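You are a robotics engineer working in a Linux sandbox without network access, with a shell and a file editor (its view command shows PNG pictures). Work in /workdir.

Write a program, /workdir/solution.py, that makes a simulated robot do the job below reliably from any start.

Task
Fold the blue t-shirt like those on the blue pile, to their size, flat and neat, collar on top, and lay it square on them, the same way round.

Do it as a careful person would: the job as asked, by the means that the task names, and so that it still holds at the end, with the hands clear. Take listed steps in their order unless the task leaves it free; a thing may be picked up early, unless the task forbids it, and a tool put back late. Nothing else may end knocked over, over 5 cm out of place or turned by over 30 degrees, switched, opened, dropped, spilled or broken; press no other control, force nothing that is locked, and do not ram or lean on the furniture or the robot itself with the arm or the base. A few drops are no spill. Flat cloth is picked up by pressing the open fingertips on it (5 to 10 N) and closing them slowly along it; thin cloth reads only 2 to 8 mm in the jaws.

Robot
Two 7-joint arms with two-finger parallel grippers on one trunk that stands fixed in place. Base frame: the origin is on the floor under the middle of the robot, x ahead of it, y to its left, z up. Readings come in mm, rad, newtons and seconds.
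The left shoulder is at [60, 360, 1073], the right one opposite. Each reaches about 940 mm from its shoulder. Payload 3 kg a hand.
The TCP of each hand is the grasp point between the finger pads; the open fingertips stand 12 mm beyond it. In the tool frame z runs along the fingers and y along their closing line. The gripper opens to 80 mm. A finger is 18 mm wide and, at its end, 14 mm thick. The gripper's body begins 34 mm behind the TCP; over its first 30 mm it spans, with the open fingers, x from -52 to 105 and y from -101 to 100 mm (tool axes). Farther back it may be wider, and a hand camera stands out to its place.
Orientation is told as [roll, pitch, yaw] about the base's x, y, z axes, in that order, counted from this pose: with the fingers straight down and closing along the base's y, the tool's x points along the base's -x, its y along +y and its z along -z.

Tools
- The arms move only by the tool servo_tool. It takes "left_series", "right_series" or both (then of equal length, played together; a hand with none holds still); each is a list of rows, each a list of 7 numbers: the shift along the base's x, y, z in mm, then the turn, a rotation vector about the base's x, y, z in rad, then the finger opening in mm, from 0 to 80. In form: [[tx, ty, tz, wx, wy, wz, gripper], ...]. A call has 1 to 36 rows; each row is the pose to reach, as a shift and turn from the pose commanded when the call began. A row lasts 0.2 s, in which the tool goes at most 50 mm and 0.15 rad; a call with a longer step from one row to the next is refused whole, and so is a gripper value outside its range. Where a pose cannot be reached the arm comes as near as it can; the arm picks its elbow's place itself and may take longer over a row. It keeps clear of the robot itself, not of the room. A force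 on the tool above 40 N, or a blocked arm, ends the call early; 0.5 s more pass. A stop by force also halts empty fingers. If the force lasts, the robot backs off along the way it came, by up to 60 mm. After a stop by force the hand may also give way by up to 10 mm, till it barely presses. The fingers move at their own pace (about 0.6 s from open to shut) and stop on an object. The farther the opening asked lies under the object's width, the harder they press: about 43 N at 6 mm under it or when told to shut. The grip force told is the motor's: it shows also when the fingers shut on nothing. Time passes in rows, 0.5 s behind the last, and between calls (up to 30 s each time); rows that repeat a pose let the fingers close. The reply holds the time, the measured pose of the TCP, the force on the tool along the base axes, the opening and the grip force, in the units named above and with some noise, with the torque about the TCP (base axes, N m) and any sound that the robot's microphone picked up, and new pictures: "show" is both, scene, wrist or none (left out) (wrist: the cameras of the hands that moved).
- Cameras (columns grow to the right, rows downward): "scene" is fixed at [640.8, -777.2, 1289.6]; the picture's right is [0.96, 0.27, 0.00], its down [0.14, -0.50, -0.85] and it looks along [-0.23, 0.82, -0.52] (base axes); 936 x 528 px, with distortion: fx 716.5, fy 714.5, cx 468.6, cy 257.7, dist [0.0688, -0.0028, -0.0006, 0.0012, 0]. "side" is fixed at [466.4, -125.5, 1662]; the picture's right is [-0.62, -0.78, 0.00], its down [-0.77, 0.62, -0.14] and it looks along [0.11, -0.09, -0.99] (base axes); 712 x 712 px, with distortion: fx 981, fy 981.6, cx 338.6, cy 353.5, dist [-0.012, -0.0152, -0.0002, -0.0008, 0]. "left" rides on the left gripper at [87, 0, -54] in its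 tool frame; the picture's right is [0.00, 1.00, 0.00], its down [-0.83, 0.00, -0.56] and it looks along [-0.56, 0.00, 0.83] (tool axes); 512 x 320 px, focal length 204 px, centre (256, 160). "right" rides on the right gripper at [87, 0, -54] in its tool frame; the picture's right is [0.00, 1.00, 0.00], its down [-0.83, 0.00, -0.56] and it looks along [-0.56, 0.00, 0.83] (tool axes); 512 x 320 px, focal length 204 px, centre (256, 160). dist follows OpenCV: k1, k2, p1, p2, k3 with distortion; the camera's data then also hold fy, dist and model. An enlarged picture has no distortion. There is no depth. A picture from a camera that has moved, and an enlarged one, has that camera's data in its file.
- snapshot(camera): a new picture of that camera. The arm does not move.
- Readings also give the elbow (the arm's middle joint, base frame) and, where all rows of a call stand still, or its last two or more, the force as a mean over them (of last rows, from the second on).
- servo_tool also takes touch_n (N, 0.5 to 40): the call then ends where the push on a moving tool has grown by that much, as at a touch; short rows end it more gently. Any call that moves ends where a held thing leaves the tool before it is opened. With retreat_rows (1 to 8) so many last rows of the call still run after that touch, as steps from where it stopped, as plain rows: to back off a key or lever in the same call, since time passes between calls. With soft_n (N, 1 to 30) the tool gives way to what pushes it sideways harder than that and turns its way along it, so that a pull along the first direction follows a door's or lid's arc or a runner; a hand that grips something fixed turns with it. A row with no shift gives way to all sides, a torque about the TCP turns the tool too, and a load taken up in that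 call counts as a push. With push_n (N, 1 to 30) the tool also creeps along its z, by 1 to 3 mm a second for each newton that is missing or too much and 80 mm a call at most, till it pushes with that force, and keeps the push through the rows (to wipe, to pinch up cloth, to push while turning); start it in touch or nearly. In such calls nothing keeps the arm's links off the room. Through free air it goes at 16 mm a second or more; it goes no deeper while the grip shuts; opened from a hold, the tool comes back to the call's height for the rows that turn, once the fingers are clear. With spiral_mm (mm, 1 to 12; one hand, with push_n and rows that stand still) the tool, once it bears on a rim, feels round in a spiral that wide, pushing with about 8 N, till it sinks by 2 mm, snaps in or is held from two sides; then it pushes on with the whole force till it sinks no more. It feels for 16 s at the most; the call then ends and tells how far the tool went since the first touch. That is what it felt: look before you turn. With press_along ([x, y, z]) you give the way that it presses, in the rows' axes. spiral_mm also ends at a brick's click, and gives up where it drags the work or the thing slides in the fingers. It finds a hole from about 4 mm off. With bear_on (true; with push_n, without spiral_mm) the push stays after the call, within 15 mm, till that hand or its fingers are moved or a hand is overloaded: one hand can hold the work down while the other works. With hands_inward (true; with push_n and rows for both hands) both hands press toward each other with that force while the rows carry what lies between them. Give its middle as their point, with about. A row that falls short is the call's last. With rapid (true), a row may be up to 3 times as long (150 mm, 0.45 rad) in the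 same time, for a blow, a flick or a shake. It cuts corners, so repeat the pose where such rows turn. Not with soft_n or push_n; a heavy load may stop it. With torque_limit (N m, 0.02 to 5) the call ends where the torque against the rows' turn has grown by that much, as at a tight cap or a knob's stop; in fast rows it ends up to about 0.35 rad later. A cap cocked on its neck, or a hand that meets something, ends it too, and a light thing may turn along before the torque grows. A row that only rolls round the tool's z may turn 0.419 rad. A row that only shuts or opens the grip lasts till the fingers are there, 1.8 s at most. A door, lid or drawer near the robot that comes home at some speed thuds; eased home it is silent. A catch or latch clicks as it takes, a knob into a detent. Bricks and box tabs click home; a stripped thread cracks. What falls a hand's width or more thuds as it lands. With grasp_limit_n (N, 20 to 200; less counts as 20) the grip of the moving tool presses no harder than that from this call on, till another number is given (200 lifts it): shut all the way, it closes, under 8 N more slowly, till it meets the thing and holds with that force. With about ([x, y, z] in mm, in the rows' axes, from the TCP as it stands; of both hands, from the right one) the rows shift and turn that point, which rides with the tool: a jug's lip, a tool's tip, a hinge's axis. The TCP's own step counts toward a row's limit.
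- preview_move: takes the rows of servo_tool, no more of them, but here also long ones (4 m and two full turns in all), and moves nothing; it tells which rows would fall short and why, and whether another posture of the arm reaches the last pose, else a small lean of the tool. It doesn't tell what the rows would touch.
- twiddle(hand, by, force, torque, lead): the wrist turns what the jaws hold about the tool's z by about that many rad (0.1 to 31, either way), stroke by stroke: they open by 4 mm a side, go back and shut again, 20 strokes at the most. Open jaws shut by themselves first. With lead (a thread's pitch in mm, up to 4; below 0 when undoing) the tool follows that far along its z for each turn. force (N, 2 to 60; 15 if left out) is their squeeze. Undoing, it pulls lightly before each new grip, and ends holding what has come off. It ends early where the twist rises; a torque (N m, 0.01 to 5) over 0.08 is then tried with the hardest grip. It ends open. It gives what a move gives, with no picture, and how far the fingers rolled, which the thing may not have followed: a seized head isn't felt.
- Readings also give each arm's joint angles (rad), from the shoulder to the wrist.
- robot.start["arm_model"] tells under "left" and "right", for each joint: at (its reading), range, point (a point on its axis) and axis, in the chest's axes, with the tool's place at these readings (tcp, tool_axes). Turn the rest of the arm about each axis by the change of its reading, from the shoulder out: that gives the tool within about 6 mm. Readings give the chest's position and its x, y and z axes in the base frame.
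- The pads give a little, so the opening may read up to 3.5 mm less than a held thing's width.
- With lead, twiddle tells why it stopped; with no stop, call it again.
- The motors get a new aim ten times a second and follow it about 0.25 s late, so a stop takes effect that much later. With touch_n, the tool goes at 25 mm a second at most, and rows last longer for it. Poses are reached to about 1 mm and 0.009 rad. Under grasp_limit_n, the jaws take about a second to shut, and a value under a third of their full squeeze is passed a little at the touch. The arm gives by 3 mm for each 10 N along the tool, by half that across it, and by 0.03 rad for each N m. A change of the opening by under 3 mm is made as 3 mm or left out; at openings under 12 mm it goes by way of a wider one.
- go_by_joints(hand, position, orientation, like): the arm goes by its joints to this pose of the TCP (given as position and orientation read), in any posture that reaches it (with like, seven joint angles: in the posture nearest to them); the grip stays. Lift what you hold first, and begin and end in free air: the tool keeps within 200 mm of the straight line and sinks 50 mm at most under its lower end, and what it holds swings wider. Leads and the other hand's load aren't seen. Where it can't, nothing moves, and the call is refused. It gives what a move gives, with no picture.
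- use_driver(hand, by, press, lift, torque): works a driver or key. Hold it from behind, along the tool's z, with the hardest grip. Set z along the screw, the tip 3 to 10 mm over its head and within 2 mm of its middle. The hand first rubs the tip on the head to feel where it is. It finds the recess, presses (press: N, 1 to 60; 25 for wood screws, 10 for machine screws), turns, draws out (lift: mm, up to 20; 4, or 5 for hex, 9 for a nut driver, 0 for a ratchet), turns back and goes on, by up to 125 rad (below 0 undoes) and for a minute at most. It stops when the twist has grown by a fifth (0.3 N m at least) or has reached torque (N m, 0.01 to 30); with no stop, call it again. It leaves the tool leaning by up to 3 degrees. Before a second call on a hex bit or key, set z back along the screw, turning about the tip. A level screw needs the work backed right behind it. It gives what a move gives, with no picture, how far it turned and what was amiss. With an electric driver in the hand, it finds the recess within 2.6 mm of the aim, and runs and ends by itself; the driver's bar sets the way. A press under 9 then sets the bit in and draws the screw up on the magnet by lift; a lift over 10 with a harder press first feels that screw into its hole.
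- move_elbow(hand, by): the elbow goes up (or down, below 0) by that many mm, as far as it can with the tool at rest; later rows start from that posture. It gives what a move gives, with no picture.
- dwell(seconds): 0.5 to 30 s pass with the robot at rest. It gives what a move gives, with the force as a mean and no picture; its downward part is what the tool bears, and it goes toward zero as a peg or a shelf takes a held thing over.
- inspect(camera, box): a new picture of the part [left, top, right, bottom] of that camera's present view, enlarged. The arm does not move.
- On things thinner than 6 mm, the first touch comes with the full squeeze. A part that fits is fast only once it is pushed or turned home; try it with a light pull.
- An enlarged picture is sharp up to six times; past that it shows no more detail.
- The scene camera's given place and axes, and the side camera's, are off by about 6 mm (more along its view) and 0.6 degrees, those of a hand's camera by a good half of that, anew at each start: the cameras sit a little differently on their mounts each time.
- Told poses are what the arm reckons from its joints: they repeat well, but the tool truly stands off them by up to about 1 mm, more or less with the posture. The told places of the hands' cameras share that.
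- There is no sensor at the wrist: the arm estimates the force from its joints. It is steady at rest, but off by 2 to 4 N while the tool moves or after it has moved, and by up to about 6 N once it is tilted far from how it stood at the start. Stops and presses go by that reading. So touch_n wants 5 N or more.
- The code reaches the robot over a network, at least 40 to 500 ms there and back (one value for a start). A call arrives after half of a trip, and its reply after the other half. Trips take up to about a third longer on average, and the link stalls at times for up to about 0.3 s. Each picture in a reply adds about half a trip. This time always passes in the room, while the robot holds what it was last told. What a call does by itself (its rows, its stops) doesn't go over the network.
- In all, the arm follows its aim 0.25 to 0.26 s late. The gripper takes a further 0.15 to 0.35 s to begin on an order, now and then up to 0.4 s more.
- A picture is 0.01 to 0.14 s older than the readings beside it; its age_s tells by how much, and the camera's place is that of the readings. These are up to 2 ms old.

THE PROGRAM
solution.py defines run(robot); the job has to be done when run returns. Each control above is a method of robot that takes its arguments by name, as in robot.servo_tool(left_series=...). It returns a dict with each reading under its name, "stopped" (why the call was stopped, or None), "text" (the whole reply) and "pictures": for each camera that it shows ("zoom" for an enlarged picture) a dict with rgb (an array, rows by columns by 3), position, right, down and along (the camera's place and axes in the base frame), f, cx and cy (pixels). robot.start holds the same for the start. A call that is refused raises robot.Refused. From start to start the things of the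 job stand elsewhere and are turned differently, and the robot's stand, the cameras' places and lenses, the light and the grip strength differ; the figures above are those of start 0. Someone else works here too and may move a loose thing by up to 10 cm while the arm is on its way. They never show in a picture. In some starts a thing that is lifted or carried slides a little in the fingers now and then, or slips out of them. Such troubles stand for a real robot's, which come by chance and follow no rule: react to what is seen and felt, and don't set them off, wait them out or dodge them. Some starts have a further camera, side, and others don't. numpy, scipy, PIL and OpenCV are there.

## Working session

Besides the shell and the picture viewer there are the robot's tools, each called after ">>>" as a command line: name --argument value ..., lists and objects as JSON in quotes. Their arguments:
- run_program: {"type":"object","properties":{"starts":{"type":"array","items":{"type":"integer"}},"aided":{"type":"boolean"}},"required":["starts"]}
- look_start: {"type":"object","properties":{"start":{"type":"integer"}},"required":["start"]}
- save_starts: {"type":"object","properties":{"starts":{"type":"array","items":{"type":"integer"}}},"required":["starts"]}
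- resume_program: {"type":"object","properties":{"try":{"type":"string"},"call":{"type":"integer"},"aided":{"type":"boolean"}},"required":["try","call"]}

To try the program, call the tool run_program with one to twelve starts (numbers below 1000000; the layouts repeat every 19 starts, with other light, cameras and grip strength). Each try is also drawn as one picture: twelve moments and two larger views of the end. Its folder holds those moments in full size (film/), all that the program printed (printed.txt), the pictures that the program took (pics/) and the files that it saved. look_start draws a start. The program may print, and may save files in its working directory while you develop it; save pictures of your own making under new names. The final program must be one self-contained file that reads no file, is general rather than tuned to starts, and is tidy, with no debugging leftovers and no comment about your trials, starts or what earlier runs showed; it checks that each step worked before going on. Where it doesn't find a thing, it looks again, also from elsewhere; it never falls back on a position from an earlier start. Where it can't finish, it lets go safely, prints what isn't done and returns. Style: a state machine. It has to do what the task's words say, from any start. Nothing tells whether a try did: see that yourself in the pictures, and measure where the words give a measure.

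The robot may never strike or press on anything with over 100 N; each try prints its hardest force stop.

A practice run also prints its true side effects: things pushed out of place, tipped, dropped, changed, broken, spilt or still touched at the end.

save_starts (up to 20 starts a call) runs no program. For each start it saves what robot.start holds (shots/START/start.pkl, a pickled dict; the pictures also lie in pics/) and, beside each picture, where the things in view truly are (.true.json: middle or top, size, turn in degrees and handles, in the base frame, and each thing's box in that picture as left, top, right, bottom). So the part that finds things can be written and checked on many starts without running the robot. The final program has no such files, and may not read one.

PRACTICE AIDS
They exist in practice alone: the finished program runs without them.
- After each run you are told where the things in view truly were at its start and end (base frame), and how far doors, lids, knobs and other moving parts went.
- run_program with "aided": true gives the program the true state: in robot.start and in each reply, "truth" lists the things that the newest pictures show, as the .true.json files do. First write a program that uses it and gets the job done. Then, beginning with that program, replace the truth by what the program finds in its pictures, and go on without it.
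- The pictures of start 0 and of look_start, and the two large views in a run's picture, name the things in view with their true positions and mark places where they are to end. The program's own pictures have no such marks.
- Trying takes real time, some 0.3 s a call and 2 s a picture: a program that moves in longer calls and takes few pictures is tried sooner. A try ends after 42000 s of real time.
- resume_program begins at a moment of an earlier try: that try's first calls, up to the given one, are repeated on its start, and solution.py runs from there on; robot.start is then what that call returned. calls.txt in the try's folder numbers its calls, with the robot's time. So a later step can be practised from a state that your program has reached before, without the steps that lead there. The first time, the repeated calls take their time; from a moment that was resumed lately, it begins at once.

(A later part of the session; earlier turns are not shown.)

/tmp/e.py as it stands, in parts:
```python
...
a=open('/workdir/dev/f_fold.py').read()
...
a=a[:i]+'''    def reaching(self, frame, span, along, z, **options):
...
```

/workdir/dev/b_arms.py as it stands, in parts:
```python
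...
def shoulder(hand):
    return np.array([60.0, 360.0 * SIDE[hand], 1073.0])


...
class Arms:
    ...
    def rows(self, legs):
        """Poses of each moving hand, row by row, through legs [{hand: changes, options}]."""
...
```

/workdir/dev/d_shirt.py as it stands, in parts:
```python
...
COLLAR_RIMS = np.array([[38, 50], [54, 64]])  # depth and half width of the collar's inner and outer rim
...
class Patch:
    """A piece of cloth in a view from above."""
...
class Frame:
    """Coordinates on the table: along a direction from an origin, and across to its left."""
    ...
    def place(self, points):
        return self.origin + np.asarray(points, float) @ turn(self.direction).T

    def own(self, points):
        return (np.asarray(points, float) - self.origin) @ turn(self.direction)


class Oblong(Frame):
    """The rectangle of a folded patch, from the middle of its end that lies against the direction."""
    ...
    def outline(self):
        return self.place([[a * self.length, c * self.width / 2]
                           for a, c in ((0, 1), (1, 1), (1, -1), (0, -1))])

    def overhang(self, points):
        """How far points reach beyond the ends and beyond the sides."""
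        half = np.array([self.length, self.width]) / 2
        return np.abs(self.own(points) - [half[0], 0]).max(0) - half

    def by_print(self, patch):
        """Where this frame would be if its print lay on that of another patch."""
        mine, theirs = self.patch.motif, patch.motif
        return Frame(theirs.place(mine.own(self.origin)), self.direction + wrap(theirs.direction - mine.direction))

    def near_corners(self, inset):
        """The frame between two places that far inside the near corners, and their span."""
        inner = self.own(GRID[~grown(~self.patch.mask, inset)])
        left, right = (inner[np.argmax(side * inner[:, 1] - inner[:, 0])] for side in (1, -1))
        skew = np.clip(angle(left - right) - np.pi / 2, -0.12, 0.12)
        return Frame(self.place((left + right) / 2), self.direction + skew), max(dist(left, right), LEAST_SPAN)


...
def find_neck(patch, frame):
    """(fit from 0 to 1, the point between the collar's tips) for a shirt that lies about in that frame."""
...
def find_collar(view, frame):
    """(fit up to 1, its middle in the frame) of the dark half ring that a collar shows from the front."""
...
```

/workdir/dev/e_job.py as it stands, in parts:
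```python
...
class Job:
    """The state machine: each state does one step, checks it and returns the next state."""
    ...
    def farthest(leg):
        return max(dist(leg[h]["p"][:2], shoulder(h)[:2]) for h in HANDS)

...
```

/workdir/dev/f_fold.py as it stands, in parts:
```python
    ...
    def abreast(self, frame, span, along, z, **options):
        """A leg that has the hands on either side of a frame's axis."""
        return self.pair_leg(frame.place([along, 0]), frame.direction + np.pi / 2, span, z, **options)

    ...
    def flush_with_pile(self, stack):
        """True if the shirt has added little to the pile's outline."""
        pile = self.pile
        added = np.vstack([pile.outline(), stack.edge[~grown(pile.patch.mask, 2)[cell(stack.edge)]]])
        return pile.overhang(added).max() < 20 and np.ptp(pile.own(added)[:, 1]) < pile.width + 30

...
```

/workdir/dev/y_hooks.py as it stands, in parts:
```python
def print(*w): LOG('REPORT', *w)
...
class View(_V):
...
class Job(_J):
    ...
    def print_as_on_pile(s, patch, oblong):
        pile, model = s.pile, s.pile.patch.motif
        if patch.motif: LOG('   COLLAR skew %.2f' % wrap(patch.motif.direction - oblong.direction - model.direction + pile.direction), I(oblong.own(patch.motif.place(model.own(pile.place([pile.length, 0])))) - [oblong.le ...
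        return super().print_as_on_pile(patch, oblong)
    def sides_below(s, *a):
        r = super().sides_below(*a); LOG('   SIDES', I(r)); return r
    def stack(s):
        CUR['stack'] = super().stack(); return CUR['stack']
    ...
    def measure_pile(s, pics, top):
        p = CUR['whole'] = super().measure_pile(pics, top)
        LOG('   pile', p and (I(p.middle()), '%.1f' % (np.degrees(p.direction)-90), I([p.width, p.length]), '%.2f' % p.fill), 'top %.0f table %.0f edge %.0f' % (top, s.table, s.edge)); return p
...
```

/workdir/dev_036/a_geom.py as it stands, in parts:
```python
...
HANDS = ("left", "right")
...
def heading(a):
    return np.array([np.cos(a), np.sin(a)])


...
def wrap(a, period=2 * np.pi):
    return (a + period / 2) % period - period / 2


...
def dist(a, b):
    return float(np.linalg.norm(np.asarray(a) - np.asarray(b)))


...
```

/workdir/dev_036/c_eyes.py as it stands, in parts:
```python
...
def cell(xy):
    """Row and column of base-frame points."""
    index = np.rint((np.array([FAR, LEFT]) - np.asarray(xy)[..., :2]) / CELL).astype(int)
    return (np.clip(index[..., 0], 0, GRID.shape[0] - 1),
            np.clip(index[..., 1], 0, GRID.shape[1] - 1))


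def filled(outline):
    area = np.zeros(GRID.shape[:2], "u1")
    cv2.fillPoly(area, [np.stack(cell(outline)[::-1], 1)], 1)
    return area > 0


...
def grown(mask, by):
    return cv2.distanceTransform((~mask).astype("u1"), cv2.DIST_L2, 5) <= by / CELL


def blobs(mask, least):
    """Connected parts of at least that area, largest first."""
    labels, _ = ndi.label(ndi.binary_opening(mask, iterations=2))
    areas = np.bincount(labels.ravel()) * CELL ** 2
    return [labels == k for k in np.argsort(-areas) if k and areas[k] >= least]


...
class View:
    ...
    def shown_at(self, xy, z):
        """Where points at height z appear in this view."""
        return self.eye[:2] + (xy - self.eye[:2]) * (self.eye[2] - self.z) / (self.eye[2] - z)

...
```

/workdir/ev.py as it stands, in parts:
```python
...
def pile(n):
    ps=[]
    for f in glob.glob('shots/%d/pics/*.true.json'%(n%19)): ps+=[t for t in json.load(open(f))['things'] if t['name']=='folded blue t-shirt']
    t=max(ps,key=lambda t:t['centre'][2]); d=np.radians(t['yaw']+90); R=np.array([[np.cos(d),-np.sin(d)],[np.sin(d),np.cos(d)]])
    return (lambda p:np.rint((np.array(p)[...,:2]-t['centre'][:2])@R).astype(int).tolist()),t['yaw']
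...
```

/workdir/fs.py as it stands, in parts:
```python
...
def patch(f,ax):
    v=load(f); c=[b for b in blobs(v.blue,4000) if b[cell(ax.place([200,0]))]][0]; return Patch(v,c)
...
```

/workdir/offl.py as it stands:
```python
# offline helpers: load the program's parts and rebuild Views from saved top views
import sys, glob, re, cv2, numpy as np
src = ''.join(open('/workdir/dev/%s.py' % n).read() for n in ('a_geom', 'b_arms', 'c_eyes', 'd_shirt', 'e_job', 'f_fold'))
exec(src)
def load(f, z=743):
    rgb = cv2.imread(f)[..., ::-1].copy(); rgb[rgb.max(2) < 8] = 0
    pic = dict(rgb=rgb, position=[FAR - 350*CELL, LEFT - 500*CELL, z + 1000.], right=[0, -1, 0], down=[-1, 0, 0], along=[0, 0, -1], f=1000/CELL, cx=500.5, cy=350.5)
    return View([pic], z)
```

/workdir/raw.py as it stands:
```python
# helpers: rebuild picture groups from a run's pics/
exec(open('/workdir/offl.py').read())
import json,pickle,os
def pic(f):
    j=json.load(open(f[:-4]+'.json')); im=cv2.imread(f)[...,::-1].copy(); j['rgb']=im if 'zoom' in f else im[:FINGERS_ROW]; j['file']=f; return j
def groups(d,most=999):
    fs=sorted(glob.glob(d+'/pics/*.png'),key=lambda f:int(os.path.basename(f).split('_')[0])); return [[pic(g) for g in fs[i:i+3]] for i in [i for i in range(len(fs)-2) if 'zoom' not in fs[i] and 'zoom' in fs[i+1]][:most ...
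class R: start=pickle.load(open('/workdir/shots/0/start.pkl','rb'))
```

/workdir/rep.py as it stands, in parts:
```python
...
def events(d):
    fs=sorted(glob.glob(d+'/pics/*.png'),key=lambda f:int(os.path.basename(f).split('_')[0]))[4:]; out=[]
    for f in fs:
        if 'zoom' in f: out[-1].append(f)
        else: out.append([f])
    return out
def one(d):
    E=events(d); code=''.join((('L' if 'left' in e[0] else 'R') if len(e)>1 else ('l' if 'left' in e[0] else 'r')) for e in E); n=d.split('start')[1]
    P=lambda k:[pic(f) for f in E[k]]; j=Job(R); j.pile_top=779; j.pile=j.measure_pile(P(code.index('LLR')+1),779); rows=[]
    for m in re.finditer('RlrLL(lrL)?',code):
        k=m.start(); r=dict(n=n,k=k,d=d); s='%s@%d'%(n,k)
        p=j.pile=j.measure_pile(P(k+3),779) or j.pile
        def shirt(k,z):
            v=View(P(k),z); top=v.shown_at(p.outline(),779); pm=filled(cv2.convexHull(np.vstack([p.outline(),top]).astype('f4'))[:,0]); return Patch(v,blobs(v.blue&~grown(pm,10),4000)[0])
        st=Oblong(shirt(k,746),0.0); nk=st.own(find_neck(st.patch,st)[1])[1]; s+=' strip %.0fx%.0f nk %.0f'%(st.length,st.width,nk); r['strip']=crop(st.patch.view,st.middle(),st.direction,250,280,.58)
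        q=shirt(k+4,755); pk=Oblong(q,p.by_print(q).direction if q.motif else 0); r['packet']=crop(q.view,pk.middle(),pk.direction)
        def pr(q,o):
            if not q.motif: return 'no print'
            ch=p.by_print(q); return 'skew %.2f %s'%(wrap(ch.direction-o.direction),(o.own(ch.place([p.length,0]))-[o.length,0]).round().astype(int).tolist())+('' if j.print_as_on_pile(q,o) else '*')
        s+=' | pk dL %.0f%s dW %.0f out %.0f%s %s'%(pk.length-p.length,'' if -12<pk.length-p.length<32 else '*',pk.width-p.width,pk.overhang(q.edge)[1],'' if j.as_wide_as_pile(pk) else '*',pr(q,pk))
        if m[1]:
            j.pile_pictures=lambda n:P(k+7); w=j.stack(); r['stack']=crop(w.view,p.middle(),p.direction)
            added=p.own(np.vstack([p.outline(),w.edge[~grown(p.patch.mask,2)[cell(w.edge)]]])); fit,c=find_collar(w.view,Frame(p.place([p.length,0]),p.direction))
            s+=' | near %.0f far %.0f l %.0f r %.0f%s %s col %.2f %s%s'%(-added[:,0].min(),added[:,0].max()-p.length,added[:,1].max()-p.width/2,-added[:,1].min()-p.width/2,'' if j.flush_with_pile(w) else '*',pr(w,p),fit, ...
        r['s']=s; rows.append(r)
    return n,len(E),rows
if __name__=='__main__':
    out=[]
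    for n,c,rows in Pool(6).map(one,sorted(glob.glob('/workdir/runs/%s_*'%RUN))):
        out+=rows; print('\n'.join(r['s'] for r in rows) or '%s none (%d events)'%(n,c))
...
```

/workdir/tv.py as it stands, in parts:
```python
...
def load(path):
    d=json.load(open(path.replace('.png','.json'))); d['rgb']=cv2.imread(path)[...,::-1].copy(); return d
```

View /workdir/v/a.jpg

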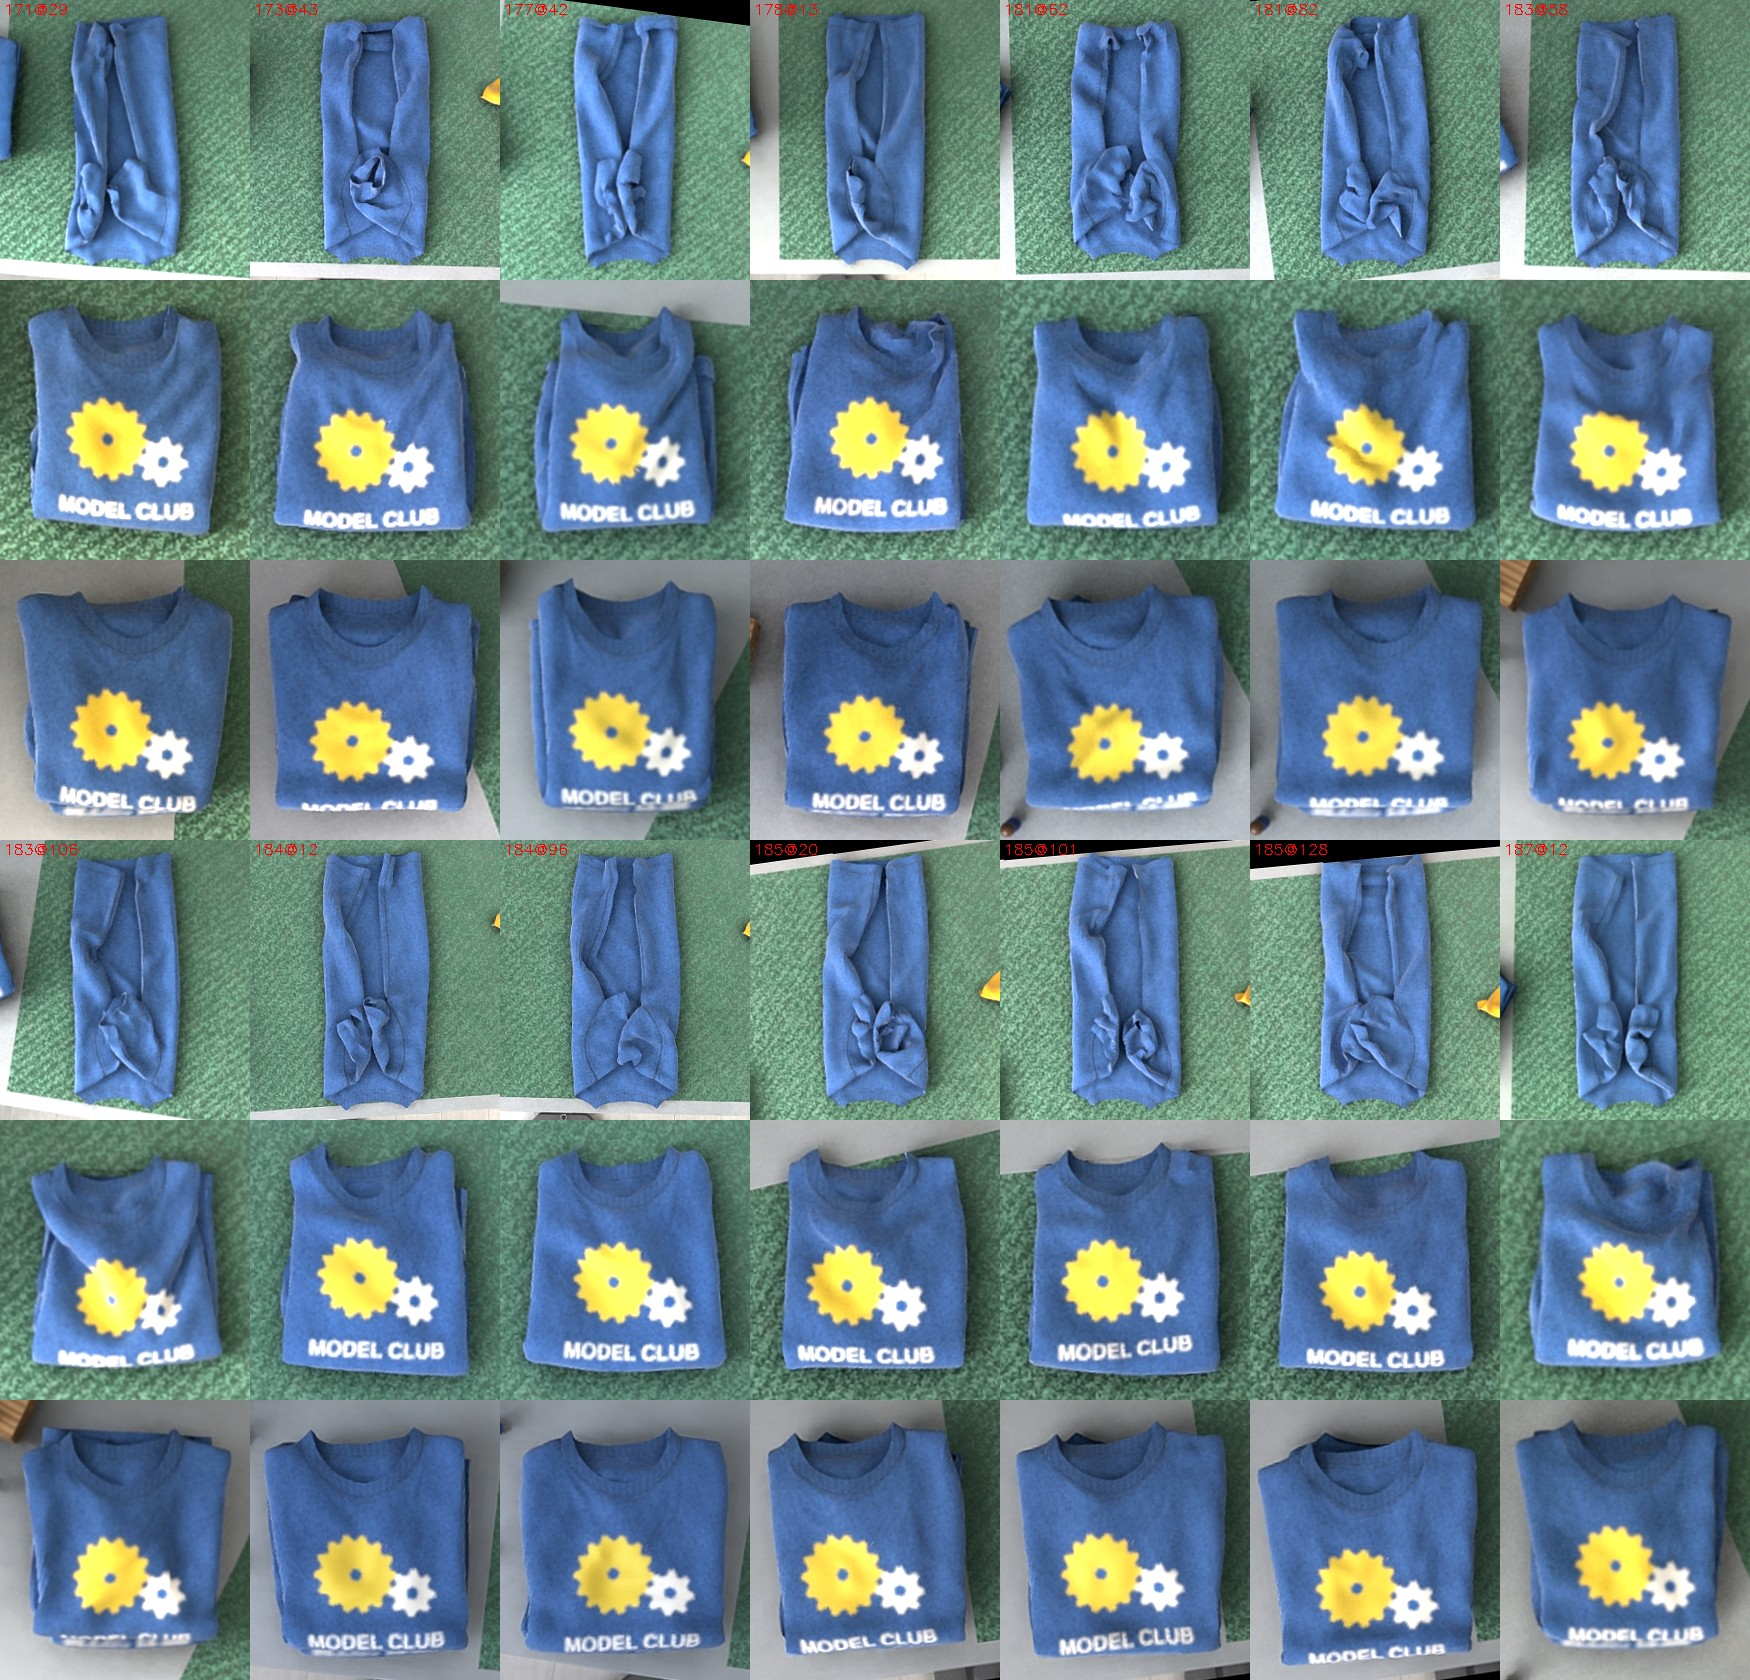

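```bash
cd /workdir && cat > rep2.py <<'EOF'
import sys
src=open('/workdir/rep.py').read().split("def one(d)")[0]; exec(src)
def one(d):
    E=events(d); code=''.join((('L' if 'left' in e[0] else 'R') if len(e)>1 else ('l' if 'left' in e[0] else 'r')) for e in E); n=d.split('start')[1]
    P=lambda k:[pic(f) for f in E[k]]; j=Job(R); j.pile_top=779; j.table=740; j.twist={'left':-np.pi,'right':0}; j.pile=j.measure_pile(P(code.index('LLR')+1),779); rows=[]
    for m in re.finditer('RlrLL(lrL)?',code):
        k=m.start(); r=dict(n=n,k=k)
        p=j.pile=j.measure_pile(P(k+3),779) or j.pile
        def shirt(k,z):
            v=View(P(k),z); top=v.shown_at(p.outline(),779); pm=filled(cv2.convexHull(np.vstack([p.outline(),top]).astype('f4'))[:,0]); return Patch(v,blobs(v.blue&~grown(pm,10),4000)[0])
        def prof(fr,pa,al):
            o=fr.own(pa.edge); return np.array([[o[np.abs(o[:,0]-a)<15,1].max(),-o[np.abs(o[:,0]-a)<15,1].min()] for a in al])
        st=Oblong(shirt(k,746),0.0); r['nk']=st.own(find_neck(st.patch,st)[1])[1]; r['sp']=prof(st,st.patch,(50,130,220,300,385)); r['sL']=st.length
        q=shirt(k+4,755); pk=Oblong(q,p.by_print(q).direction if q.motif else 0); r['pp']=prof(pk,q,(30,100,170)); r['dL']=pk.length-p.length
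        def pr(q,o):
            ch=p.by_print(q); return np.r_[wrap(ch.direction-o.direction),o.own(ch.place([p.length,0]))-[o.length,0],o.own(q.motif.origin)-p.own(p.patch.motif.origin)]
        r['ppr']=pr(q,pk); r['pcol']=find_collar(q.view,Frame(pk.place([pk.length,0]),pk.direction)); r['pile']=(p.origin,p.direction); r['pilecol']=find_collar(p.patch.view,Frame(p.place([p.length,0]),p.direction))
        r['pkdir']=pk.direction
        if m[1]:
            j.pile_pictures=lambda n:P(k+7); w=j.stack(); r['kp']=prof(p,w,(30,100,170)); r['kpr']=pr(w,p); r['kcol']=find_collar(w.view,Frame(p.place([p.length,0]),p.direction))
            r['light']=w.view.light; r['frame']=(p.place([p.length,0]),p.direction)
            grip,span=pk.near_corners(20); spot=Frame(pk.place([18,pk.own(grip.origin)[1]]),pk.direction); held=pk.own(spot.origin)+[25,0]; length=pk.length-held[0]; top=779+length+55
            j.snapshot=lambda h:P(k+5+(h=='right'))[0]
            r['sides']=j.sides_below(Frame(spot.place([125,-held[1]]),spot.direction),top-length+12,70); r['held']=held; r['span']=span
            goal=Frame(p.place(held+[(p.length-pk.length)/2-4,0]),p.direction); far=length+10
            while far>100 and j.farthest(j.abreast(goal,span,far,0))>945: far-=5
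            leg=j.abreast(goal,span,far,0); r['needs']=[np.clip((dist(leg[h]['p'][:2],shoulder(h)[:2])-800)/132,0,1.1) for h in HANDS]; r['short']=length+10-far
        rows.append(r)
    return rows
if __name__=='__main__':
    pickle.dump(sum(Pool(2).map(one,sorted(glob.glob('/workdir/runs/%s_*'%RUN))),[]),open('/tmp/rep2_%s.pkl'%RUN,'wb'))
EOF
python3 rep2.py 037 && cat > /tmp/an.py <<'EOF'
import pickle,numpy as np,sys
np.set_printoptions(precision=2,suppress=True,linewidth=200)
D=pickle.load(open('/tmp/rep2_%s.pkl'%sys.argv[1],'rb'))
print('strip widths',np.mean([r['sp'].sum(1) for r in D],0),np.std([r['sp'].sum(1) for r in D],0))
print('packet',np.mean([r['pp'].sum(1) for r in D],0),np.std([r['pp'].sum(1) for r in D],0))
K=[r for r in D if 'kp' in r]
print('stack',np.mean([r['kp'] for r in K],0).ravel(),np.std([r['kp'] for r in K],0).ravel())
I=lambda a:np.round(a).astype(int).tolist()
for r in D:
    s='%s@%-3d S%s nk%3.0f P%s pcol %.2f %3d gear %3.0f pr %3.0f pilecol %.2f %s'%(r['n'],r['k'],I(r['sp'].sum(1)),r['nk'],I(r['pp'].sum(1)),r['pcol'][0],r['pcol'][1][1],r['ppr'][4],r['ppr'][2],r['pilecol'][0],I(r['pilecol'][1]))
    if 'kp' in r: s+=' | dir %.2f turn %.2f nd %.1f %.1f sh %d sides %s h %d | K%s col %.2f %3d gear %3.0f pr %3.0f'%(r['pile'][1],r['pile'][1]-r['pkdir'],*r['needs'],r['short'],I(r['sides']),r['held'][1],I(r['kp'][2]),r['kcol'][0],r['kcol'][1][1],r['kpr'][4],r['kpr'][2])
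    print(s)
EOF
python3 /tmp/an.py 037
```

```text
strip widths [174.57 176.88 178.56 176.18 169.48] [10.67  9.31  8.74  9.37  8.61]
packet [188.84 184.05 176.2 ] [ 9.8   8.2  11.18]
stack [ 93.7   91.44  97.23  94.93 102.65  98.88] [4.68 3.74 5.22 3.63 7.27 5.69]
171@29  S[195, 184, 174, 170, 164] nk  9 P[182, 189, 188] pcol 0.83   2 gear  -0 pr  -9 pilecol 0.74 [-22, 2] | dir 0.04 turn -0.11 nd 0.2 0.5 sh 0 sides [109, 96] h 4 | K[105, 105] col 0.73  -4 gear  -4 pr -13
171@83  S[176, 170, 161, 153, 143] nk 15 P[169, 173, 169] pcol 0.71  12 gear  -2 pr  -0 pilecol 0.73 [-22, 2] | dir 0.09 turn 0.11 nd 0.1 0.4 sh 0 sides [97, 93] h 0 | K[92, 103] col 0.62 -12 gear  -4 pr  -6
173@43  S[173, 180, 186, 187, 180] nk  0 P[200, 194, 171] pcol 0.73   2 gear   2 pr   6 pilecol 0.78 [-22, 2] | dir -0.37 turn -0.38 nd 0.0 0.5 sh 0 sides [95, 98] h 1 | K[106, 104] col 0.81   0 gear   5 pr  10
174@13  S[177, 172, 171, 168, 158] nk  3 P[186, 180, 180] pcol 0.50   0 gear   5 pr  12 pilecol 0.74 [-22, 0]
174@35  S[173, 181, 183, 176, 167] nk  0 P[194, 185, 172] pcol 0.73   6 gear  -2 pr  -8 pilecol 0.73 [-22, 0] | dir -0.00 turn 0.14 nd 0.0 0.0 sh 0 sides [91, 91] h 2 | K[104, 97] col 0.75   2 gear   3 pr   5
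177@23  S[178, 182, 181, 170, 166] nk  0 P[186, 181, 170] pcol 0.41   6 gear  -3 pr  17 pilecol 0.64 [-22, 0]
177@42  S[150, 156, 168, 171, 174] nk  0 P[180, 180, 166] pcol 0.47   8 gear  -2 pr  -3 pilecol 0.62 [-22, 0] | dir 0.48 turn 0.39 nd 0.0 0.8 sh 0 sides [87, 88] h -1 | K[94, 91] col 0.62  -4 gear  -3 pr  -5
178@13  S[153, 165, 171, 168, 170] nk -3 P[181, 171, 167] pcol 0.51  -4 gear -11 pr -17 pilecol 0.69 [-20, 0] | dir 0.25 turn 0.35 nd 0.0 0.6 sh 0 sides [94, 89] h 0 | K[91, 100] col 0.68 -12 gear  -7 pr -10
181@20  S[176, 187, 189, 188, 179] nk -3 P[204, 203, 223] pcol 0.66 -30 gear -36 pr -17 pilecol 0.82 [-22, 2]
181@46  S[187, 188, 196, 195, 185] nk -3 P[216, 201, 182] pcol 0.74  30 gear -14 pr -10 pilecol 0.81 [-22, 2]
181@62  S[185, 183, 186, 188, 174] nk -0 P[193, 189, 174] pcol 0.77  22 gear  -4 pr   7 pilecol 0.79 [-22, 4] | dir -0.50 turn -0.34 nd 0.3 0.3 sh 0 sides [78, 84] h 2 | K[117, 97] col 0.69 -14 gear   1 pr  27
181@82  S[185, 187, 184, 172, 157] nk  6 P[199, 192, 171] pcol 0.67  -4 gear -10 pr -20 pilecol 0.81 [-22, 4] | dir -0.49 turn -0.44 nd 0.3 0.3 sh 0 sides [88, 100] h 0 | K[97, 106] col 0.81  -4 gear  -5 pr  -2
183@58  S[183, 186, 185, 175, 171] nk  3 P[187, 177, 174] pcol 0.59   8 gear  -1 pr  -5 pilecol 0.67 [-22, 0] | dir 0.43 turn 0.58 nd 0.0 1.1 sh 10 sides [96, 96] h 0 | K[102, 105] col 0.66   6 gear   1 pr   1
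183@83  S[176, 177, 181, 177, 163] nk  6 P[186, 177, 169] pcol 0.74  24 gear   2 pr  25 pilecol 0.66 [-22, 0]
183@106 S[173, 178, 185, 184, 171] nk 12 P[189, 178, 180] pcol 0.66  12 gear  -4 pr  -4 pilecol 0.67 [-20, 2] | dir 0.44 turn 0.40 nd 0.0 1.1 sh 5 sides [98, 88] h -1 | K[103, 104] col 0.60  50 gear  -3 pr  -8
183@132 S[169, 164, 162, 155, 157] nk -3 P[174, 169, 171] pcol 0.48  18 gear   0 pr   4 pilecol 0.66 [-22, 0] | dir 0.45 turn 0.40 nd 0.0 1.1 sh 5 sides [97, 84] h 0 | K[101, 101] col 0.41 -26 gear   4 pr  13
184@12  S[172, 174, 181, 181, 171] nk -3 P[186, 186, 173] pcol 0.61   8 gear  -2 pr  -6 pilecol 0.67 [-24, 0] | dir 0.11 turn 0.36 nd 0.0 0.0 sh 0 sides [99, 99] h 0 | K[110, 93] col 0.71  14 gear   3 pr   5
184@64  S[177, 180, 179, 179, 180] nk  3 P[198, 199, 187] pcol 0.48  16 gear   2 pr  35 pilecol 0.69 [-24, 0]
184@96  S[179, 182, 185, 186, 173] nk -0 P[203, 188, 175] pcol 0.73   4 gear  -7 pr -12 pilecol 0.66 [-24, 0] | dir 0.15 turn 0.24 nd 0.0 0.0 sh 0 sides [87, 93] h 1 | K[104, 102] col 0.70   8 gear  -7 pr  -2
185@20  S[176, 177, 182, 174, 168] nk  6 P[184, 182, 174] pcol 0.57  16 gear  11 pr  10 pilecol 0.74 [-24, 0] | dir -0.15 turn 0.10 nd 0.0 0.0 sh 0 sides [84, 88] h 1 | K[106, 86] col 0.91  32 gear  16 pr  31
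185@41  S[161, 168, 169, 170, 167] nk  3 P[176, 174, 166] pcol 0.70   8 gear   3 pr  18 pilecol 0.72 [-24, 0] | dir -0.15 turn 0.02 nd 0.0 0.0 sh 0 sides [89, 94] h 1 | K[100, 90] col 0.78  24 gear   8 pr  21
185@66  S[188, 193, 186, 175, 167] nk -3 P[195, 186, 190] pcol 0.62  28 gear  -5 pr -19 pilecol 0.76 [-24, 0]
185@83  S[170, 177, 181, 174, 171] nk  6 P[188, 186, 181] pcol 0.64  12 gear   4 pr  26 pilecol 0.75 [-24, 0]
185@101 S[188, 186, 185, 188, 178] nk  6 P[191, 186, 180] pcol 0.75  14 gear   4 pr  12 pilecol 0.75 [-24, 0] | dir -0.15 turn -0.05 nd 0.0 0.0 sh 0 sides [94, 99] h 0 | K[108, 100] col 0.92  22 gear   6 pr  20
185@128 S[186, 188, 185, 187, 182] nk  3 P[195, 186, 181] pcol 0.74   2 gear  -1 pr  -4 pilecol 0.73 [-24, 0] | dir -0.15 turn 0.01 nd 0.0 0.0 sh 0 sides [89, 101] h 0 | K[117, 101] col 0.77  10 gear   1 pr   8
186@18  S[161, 165, 171, 171, 165] nk  0 P[181, 179, 167] pcol 0.70   2 gear  -6 pr  -9 pilecol 0.77 [-22, 0] | dir -0.00 turn -0.00 nd 0.0 0.0 sh 0 sides [83, 90] h 0 | K[90, 105] col 0.92   2 gear  -5 pr  -0
187@12  S[171, 172, 180, 182, 176] nk -9 P[191, 185, 172] pcol 0.64   6 gear -10 pr -13 pilecol 0.77 [-22, 2] | dir -0.39 turn -0.14 nd 0.0 0.0 sh 0 sides [105, 102] h 0 | K[107, 102] col 0.85   0 gear  -8 pr -11
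187@30  S[167, 166, 171, 173, 168] nk -6 P[185, 182, 172] pcol 0.63  26 gear  -8 pr -20 pilecol 0.77 [-22, 0] | dir -0.38 turn -0.18 nd 0.0 0.0 sh 0 sides [88, 88] h 2 | K[103, 92] col 0.90  -2 gear  -7 pr -11
188@15  S[158, 159, 161, 174, 173] nk-18 P[180, 180, 165] pcol 0.58 -18 gear  -5 pr  -0 pilecol 0.66 [-22, 2] | dir 0.15 turn 0.15 nd 0.0 0.9 sh 0 sides [93, 80] h 1 | K[99, 94] col 0.64   0 gear   1 pr   5
```

```bash
cd /workdir && cat > /tmp/ck2.py <<'EOF'
exec(open('/workdir/raw.py').read())
import ev
out=[]
for t in pickle.load(open('/tmp/trip.pkl','rb')):
    G=groups(t['d']); k=t['k']; j=Job(R); j.pile_top=t['top']; j.pile=j.measure_pile(G[1],t['top']); j.pile=p=j.measure_pile(G[k-2],t['top']); j.pile_pictures=lambda n:G[k]; st=j.stack()
    if not st: continue
    own=ev.pile(t['n'])[0]; fit,c=find_collar(st.view,Frame(p.place([p.length,0]),p.direction))
    added = np.vstack([p.outline(), st.edge[~grown(p.patch.mask, 2)[cell(st.edge)]]])
    ch=st.motif and p.by_print(st)
    pr=ch and np.r_[wrap(ch.direction-p.direction),(p.own(ch.place([p.length,0]))-[p.length,0])]
    print(t['n'],'flush',int(j.flush_with_pile(st)),p.overhang(added).round(),round(np.ptp(p.own(added)[:,1])-p.width),'print',int(j.print_as_on_pile(st,p)),ch and pr.round(2).tolist(),'collar %.2f'%fit,c,'true',own(t['views'][2][3]))
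    out.append(dict(n=t['n'],k=k,light=st.view.light,frame=(p.place([p.length,0]),p.direction),true=own(t['views'][2][3]),kpr=pr))
pickle.dump(out,open('/tmp/ck2.pkl','wb'))
EOF
python3 /tmp/ck2.py; cat dev/c_eyes.py | sed -n 1,80p
```

```text
115 flush 0 [ 4. 20.] 32 print 1 [0.01, 3.85, 4.61] collar 0.75 [-18  14] true [99, 9]
120 flush 0 [16. 29.] 45 print 0 [-0.25, -5.29, -58.05] collar 0.45 [ -8 -42] true [93, -17]
123 flush 1 [10. 11.] 20 print 1 [0.05, 4.44, -0.2] collar 0.74 [-2  8] true [99, 1]
124 flush 0 [11. 33.] 62 print 1 [-0.03, 20.28, -2.92] collar 0.73 [-2 -2] true [112, -2]
129 flush 1 [4. 7.] 13 print 1 [0.09, -0.95, 14.84] collar 0.88 [-20  14] true [91, 15]
130 flush 1 [ 4. 12.] 14 print 1 [-0.0, 11.67, -5.83] collar 0.92 [-8 -4] true [100, -5]
135 flush 1 [ 6. 13.] 20 print 1 [0.04, 0.8, -0.04] collar 0.87 [-22   2] true [97, 3]
136 flush 1 [13.  8.] 14 print 1 [0.06, -1.6, 16.85] collar 0.84 [-20  12] true [92, 14]
138 flush 1 [ 3. 10.] 17 print 1 [-0.01, 12.99, 3.68] collar 0.77 [-12  -2] true [103, -1]
139 flush 1 [ 9. 17.] 17 print 1 [-0.1, 10.02, -21.58] collar 0.73 [ -8 -20] true [91, -17]
140 flush 1 [11. 15.] 26 print 1 [0.03, -4.79, 1.39] collar 0.60 [-28  -4] true [97, -2]
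143 flush 1 [8. 5.] 9 print 1 [0.01, -3.47, -12.59] collar 0.90 [-18  -6] true [87, -4]
145 flush 1 [ 2. 20.] 26 print 1 [0.01, 3.88, 2.1] collar 0.75 [-14   4] true [95, 3]
147 flush 1 [10. 18.] 22 print 1 [0.08, -1.01, 9.28] collar 0.77 [-24  18] true [94, 20]
149 flush 1 [8. 9.] 15 print 1 [-0.05, 8.34, -1.11] collar 0.89 [-12   6] true [103, 8]
150 flush 0 [ 2. 20.] 30 print 1 [-0.01, -0.05, -2.41] collar 0.73 [-22   6] true [95, 6]
150 flush 0 [ 6. 27.] 42 print 0 [0.12, -12.03, 17.13] collar 0.58 [-34  16] true [83, 18]
134 flush 1 [9. 8.] 11 print 1 [-0.03, 1.59, -1.58] collar 0.86 [-16   2] true [96, 3]
137 flush 1 [15. 10.] 20 print 1 [0.04, -0.93, 13.08] collar 0.81 [-20  12] true [91, 13]
141 flush 1 [8. 9.] 16 print 1 [0.03, 5.3, 6.77] collar 0.89 [-10  22] true [102, 29]
144 flush 1 [ 4. 15.] 29 print 1 [0.07, -0.62, 19.06] collar 0.92 [-16  20] true [95, 22]
146 flush 1 [ 0. 15.] 25 print 0 [0.15, -0.67, 32.22] collar 0.91 [-12  44] true [84, 32]
151 flush 1 [ 6. 15.] 15 print 1 [-0.08, 3.22, -16.0] collar 0.69 [ -2 -12] true [96, -19]
152 flush 0 [ 1. 26.] 43 print 1 [0.01, -0.9, -7.34] collar 0.84 [-22   0] true [93, 5]
161 flush 1 [6. 6.] 12 print 1 [-0.07, -1.34, -5.74] collar 0.67 [-10   4] true [97, 2]
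164 flush 0 [12. 22.] 32 print 1 [-0.09, 3.59, -11.49] collar 0.93 [-16 -18] true [88, -13]
168 flush 1 [ 6. 18.] 18 print 0 [-0.16, -1.21, -29.19] collar 0.85 [-22 -12] true [99, -19]
# ---------------------------------------------------------------- pictures
# Pictures are redrawn as seen from straight above: rows run toward the robot,
# columns to its right.

CELL = 1.5
FAR, LEFT = 1150.0, 600.0
GRID = np.stack(np.meshgrid(FAR - CELL * np.arange(700), LEFT - CELL * np.arange(1000),
                            indexing="ij"), -1)
ZOOMS = ([128, 0, 384, 160], [128, 60, 384, 220])
FINGERS_ROW = 220
MAT_TINT = (1.29, 1.15)  # green over red and over blue, in white light


def cell(xy):
    """Row and column of base-frame points."""
    index = np.rint((np.array([FAR, LEFT]) - np.asarray(xy)[..., :2]) / CELL).astype(int)
    return (np.clip(index[..., 0], 0, GRID.shape[0] - 1),
            np.clip(index[..., 1], 0, GRID.shape[1] - 1))


def filled(outline):
    area = np.zeros(GRID.shape[:2], "u1")
    cv2.fillPoly(area, [np.stack(cell(outline)[::-1], 1)], 1)
    return area > 0


def round_about(xy, radius):
    return np.linalg.norm(GRID - xy, axis=2) < radius


def grown(mask, by):
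    return cv2.distanceTransform((~mask).astype("u1"), cv2.DIST_L2, 5) <= by / CELL


def blobs(mask, least):
    """Connected parts of at least that area, largest first."""
    labels, _ = ndi.label(ndi.binary_opening(mask, iterations=2))
    areas = np.bincount(labels.ravel()) * CELL ** 2
    return [labels == k for k in np.argsort(-areas) if k and areas[k] >= least]


def lobes(mask, neck):
    """The parts of a mask that are joined by less than that width."""
    cores, count = ndi.label(~grown(~mask, neck / 2))
    nearest = ndi.distance_transform_edt(cores == 0, return_distances=False, return_indices=True)
    return [mask & (cores[tuple(nearest)] == k) for k in range(1, count + 1)]


def sample(picture, points):
    """The picture's colours at a grid of points in the room; black where it does not see them."""
    ray = points - np.asarray(picture["position"])
    depth = np.maximum(ray @ np.asarray(picture["along"]), 1e-3)
    u = picture["f"] * (ray @ np.asarray(picture["right"])) / depth + picture["cx"] - 0.5
    v = picture["f"] * (ray @ np.asarray(picture["down"])) / depth + picture["cy"] - 0.5
    height, width = picture["rgb"].shape[:2]
    colours = cv2.remap(picture["rgb"], u.astype("f4"), v.astype("f4"), cv2.INTER_LINEAR)
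    return colours * ((u >= 0) & (u <= width - 1) & (v >= 0) & (v <= height - 1))[..., None]


def level_of(pictures, region, levels):
    """The height at which two pictures agree best over a grid of places."""
    def detail(picture, z):
        grey = sample(picture, np.dstack([region, np.full(region.shape[:2], z)])).mean(2)
        seen = ndi.binary_erosion(grey > 0, iterations=6)
        return np.tanh((ndi.gaussian_filter(grey, 1) - ndi.gaussian_filter(grey, 3)) / 3) * seen

    def agreement(z):
        a, b = (detail(picture, z) for picture in pictures)
        both = (a != 0) & (b != 0)
        return np.sum(a * b) / np.sqrt(np.sum(a[both] ** 2) * np.sum(b[both] ** 2) + 1)

    return float(max(levels, key=agreement))


class View:
    """Pictures of one camera pose, redrawn on the level plane at height z."""

    def __init__(self, pictures, z):
        self.z, self.eye = z, np.asarray(pictures[0]["position"])
        points = np.dstack([GRID, np.full(GRID.shape[:2], z)])
```

```bash
cd /workdir && cat > /tmp/ck3.py <<'EOF'
exec(open('/workdir/raw.py').read())
A=pickle.load(open('/tmp/ck2.pkl','rb'))+[r for r in pickle.load(open('/tmp/rep2_037.pkl','rb')) if 'light' in r]
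rays = heading(np.linspace(1.75, 2 * np.pi - 1.75, 30)).T
middles = np.mgrid[-40:25:2, -50:51:2].reshape(2, -1).T
ims=[]
for r in A:
    fr=Frame(*r['frame']); L=r['light']
    sh=lambda radii: np.log(L[cell(fr.place(middles[:, None] + rays * radii))])
    f0=np.tanh(10 * np.hstack([sh(rim + 8) - sh(rim - 8) for rim in COLLAR_RIMS])).mean(1)
    f1=np.tanh(10 * np.hstack([sh(COLLAR_RIMS[0] + 5) - sh(COLLAR_RIMS[0] - 5), sh(COLLAR_RIMS[1] + 6) - sh(COLLAR_RIMS[1] - 5)])).mean(1)
    pr=r['kpr']
    f2=f0-(np.linalg.norm(middles-[pr[1]-18,pr[2]],axis=1)/90)**2
    print(r['n'],r['k'],r.get('true'),'pr %.0f'%pr[2],*['| %.2f %s'%(f.max(),middles[np.argmax(f)].tolist()) for f in (f0,f1,f2)])
    u,v=np.meshgrid(np.arange(220)-110,np.arange(130)-30); X=fr.place(np.dstack([-v,-u])); im=L[cell(X)]; im=cv2.cvtColor(np.clip(im/np.median(im)*110,0,255).astype('u1'),cv2.COLOR_GRAY2BGR)
    for f,c in ((f0,(0,0,255)),(f2,(0,255,0))):
        m=middles[np.argmax(f)]
        for p in (m+rays*COLLAR_RIMS[1])[::3]: cv2.circle(im,(int(110-p[1]),int(30-p[0])),1,c,-1)
    cv2.putText(im,'%s@%s'%(r['n'],r['k']),(3,125),0,.4,(0,255,255),1); ims.append(im)
cv2.imwrite('v/a.jpg',np.vstack([np.hstack(ims[i:i+6]) for i in range(0,48,6)]))
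EOF
python3 /tmp/ck3.py
```

```text
115 15 [99, 9] pr 5 | 0.75 [-18, 14] | 0.73 [-16, 14] | 0.74 [-18, 14]
120 13 [93, -17] pr -58 | 0.45 [-8, -42] | 0.46 [-12, -44] | 0.41 [-12, -46]
123 16 [99, 1] pr -0 | 0.74 [-2, 8] | 0.70 [0, 4] | 0.71 [-2, 8]
124 14 [112, -2] pr -3 | 0.73 [-2, -2] | 0.62 [0, 4] | 0.73 [-2, -2]
129 13 [91, 15] pr 15 | 0.88 [-20, 14] | 0.81 [-18, 14] | 0.88 [-20, 14]
130 12 [100, -5] pr -6 | 0.92 [-8, -4] | 0.89 [-4, -4] | 0.92 [-8, -4]
135 14 [97, 3] pr -0 | 0.87 [-22, 2] | 0.79 [-16, -2] | 0.87 [-20, 0]
136 11 [92, 14] pr 17 | 0.84 [-20, 12] | 0.78 [-16, 12] | 0.84 [-20, 12]
138 14 [103, -1] pr 4 | 0.77 [-12, -2] | 0.70 [-8, -10] | 0.76 [-12, -2]
139 16 [91, -17] pr -22 | 0.73 [-8, -20] | 0.65 [-4, -22] | 0.73 [-8, -20]
140 23 [97, -2] pr 1 | 0.60 [-28, -4] | 0.57 [-26, -12] | 0.59 [-28, -4]
143 17 [87, -4] pr -13 | 0.90 [-18, -6] | 0.80 [-20, 0] | 0.89 [-22, -8]
145 14 [95, 3] pr 2 | 0.75 [-14, 4] | 0.72 [-10, 2] | 0.75 [-14, 4]
147 17 [94, 20] pr 9 | 0.77 [-24, 18] | 0.69 [-22, 10] | 0.76 [-24, 18]
149 16 [103, 8] pr -1 | 0.89 [-12, 6] | 0.75 [-8, 6] | 0.88 [-12, 6]
150 13 [95, 6] pr -2 | 0.73 [-22, 6] | 0.69 [-16, 6] | 0.72 [-22, 6]
150 26 [83, 18] pr 17 | 0.58 [-34, 16] | 0.54 [-28, 18] | 0.58 [-34, 16]
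134 16 [96, 3] pr -2 | 0.86 [-16, 2] | 0.77 [-12, 2] | 0.86 [-16, 2]
137 12 [91, 13] pr 13 | 0.81 [-20, 12] | 0.76 [-16, 12] | 0.81 [-20, 12]
141 18 [102, 29] pr 7 | 0.89 [-10, 22] | 0.79 [-8, 26] | 0.86 [-10, 22]
144 20 [95, 22] pr 19 | 0.92 [-16, 20] | 0.87 [-12, 18] | 0.92 [-16, 20]
146 34 [84, 32] pr 32 | 0.91 [-12, 44] | 0.85 [-14, 34] | 0.89 [-18, 34]
151 19 [96, -19] pr -16 | 0.69 [-2, -12] | 0.62 [-2, -14] | 0.68 [-6, -14]
152 18 [93, 5] pr -7 | 0.84 [-22, 0] | 0.81 [-18, -2] | 0.83 [-22, -2]
161 15 [97, 2] pr -6 | 0.67 [-10, 4] | 0.66 [-12, 0] | 0.66 [-18, -2]
164 25 [88, -13] pr -11 | 0.93 [-16, -18] | 0.91 [-14, -16] | 0.93 [-16, -18]
168 22 [99, -19] pr -29 | 0.85 [-22, -12] | 0.78 [-20, -14] | 0.81 [-20, -18]
171 29 None pr -13 | 0.73 [-12, -4] | 0.66 [-8, -8] | 0.72 [-12, -4]
171 83 None pr -6 | 0.62 [-24, -12] | 0.58 [-24, -20] | 0.62 [-24, -12]
173 43 None pr 10 | 0.81 [-8, 0] | 0.65 [-20, 8] | 0.77 [-8, 0]
174 35 None pr 5 | 0.75 [-24, 2] | 0.71 [-18, 6] | 0.75 [-24, 2]
177 42 None pr -5 | 0.62 [-12, -4] | 0.59 [4, 6] | 0.61 [-12, -4]
178 13 None pr -10 | 0.68 [-22, -12] | 0.56 [-16, -12] | 0.68 [-22, -10]
181 62 None pr 27 | 0.69 [-4, -14] | 0.54 [-14, 2] | 0.60 [-26, 22]
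181 82 None pr -2 | 0.81 [-20, -4] | 0.68 [-20, 4] | 0.81 [-20, -4]
183 58 None pr 1 | 0.66 [-24, 6] | 0.65 [-18, 4] | 0.65 [-24, 6]
183 106 None pr -8 | 0.60 [-4, 50] | 0.56 [-14, 4] | 0.54 [-20, -2]
183 132 None pr 13 | 0.41 [2, -26] | 0.48 [-26, 0] | 0.37 [-30, 0]
184 12 None pr 5 | 0.71 [-18, 14] | 0.68 [-12, 14] | 0.70 [-18, 14]
184 96 None pr -2 | 0.70 [-10, 8] | 0.61 [-10, 4] | 0.69 [-12, 6]
185 20 None pr 31 | 0.91 [-16, 32] | 0.86 [-12, 32] | 0.91 [-16, 32]
185 41 None pr 21 | 0.78 [-20, 24] | 0.66 [-16, 28] | 0.77 [-20, 24]
185 101 None pr 20 | 0.92 [-16, 22] | 0.86 [-12, 22] | 0.92 [-16, 22]
185 128 None pr 8 | 0.77 [-32, 10] | 0.78 [-26, 12] | 0.76 [-32, 10]
186 18 None pr -0 | 0.92 [-20, 2] | 0.81 [-16, 2] | 0.92 [-20, 2]
187 12 None pr -11 | 0.85 [-4, 0] | 0.79 [0, 2] | 0.84 [-4, 0]
187 30 None pr -11 | 0.90 [-22, -2] | 0.82 [-20, 0] | 0.88 [-22, -4]
188 15 None pr 5 | 0.64 [-16, 0] | 0.58 [-14, -4] | 0.64 [-16, 0]
```

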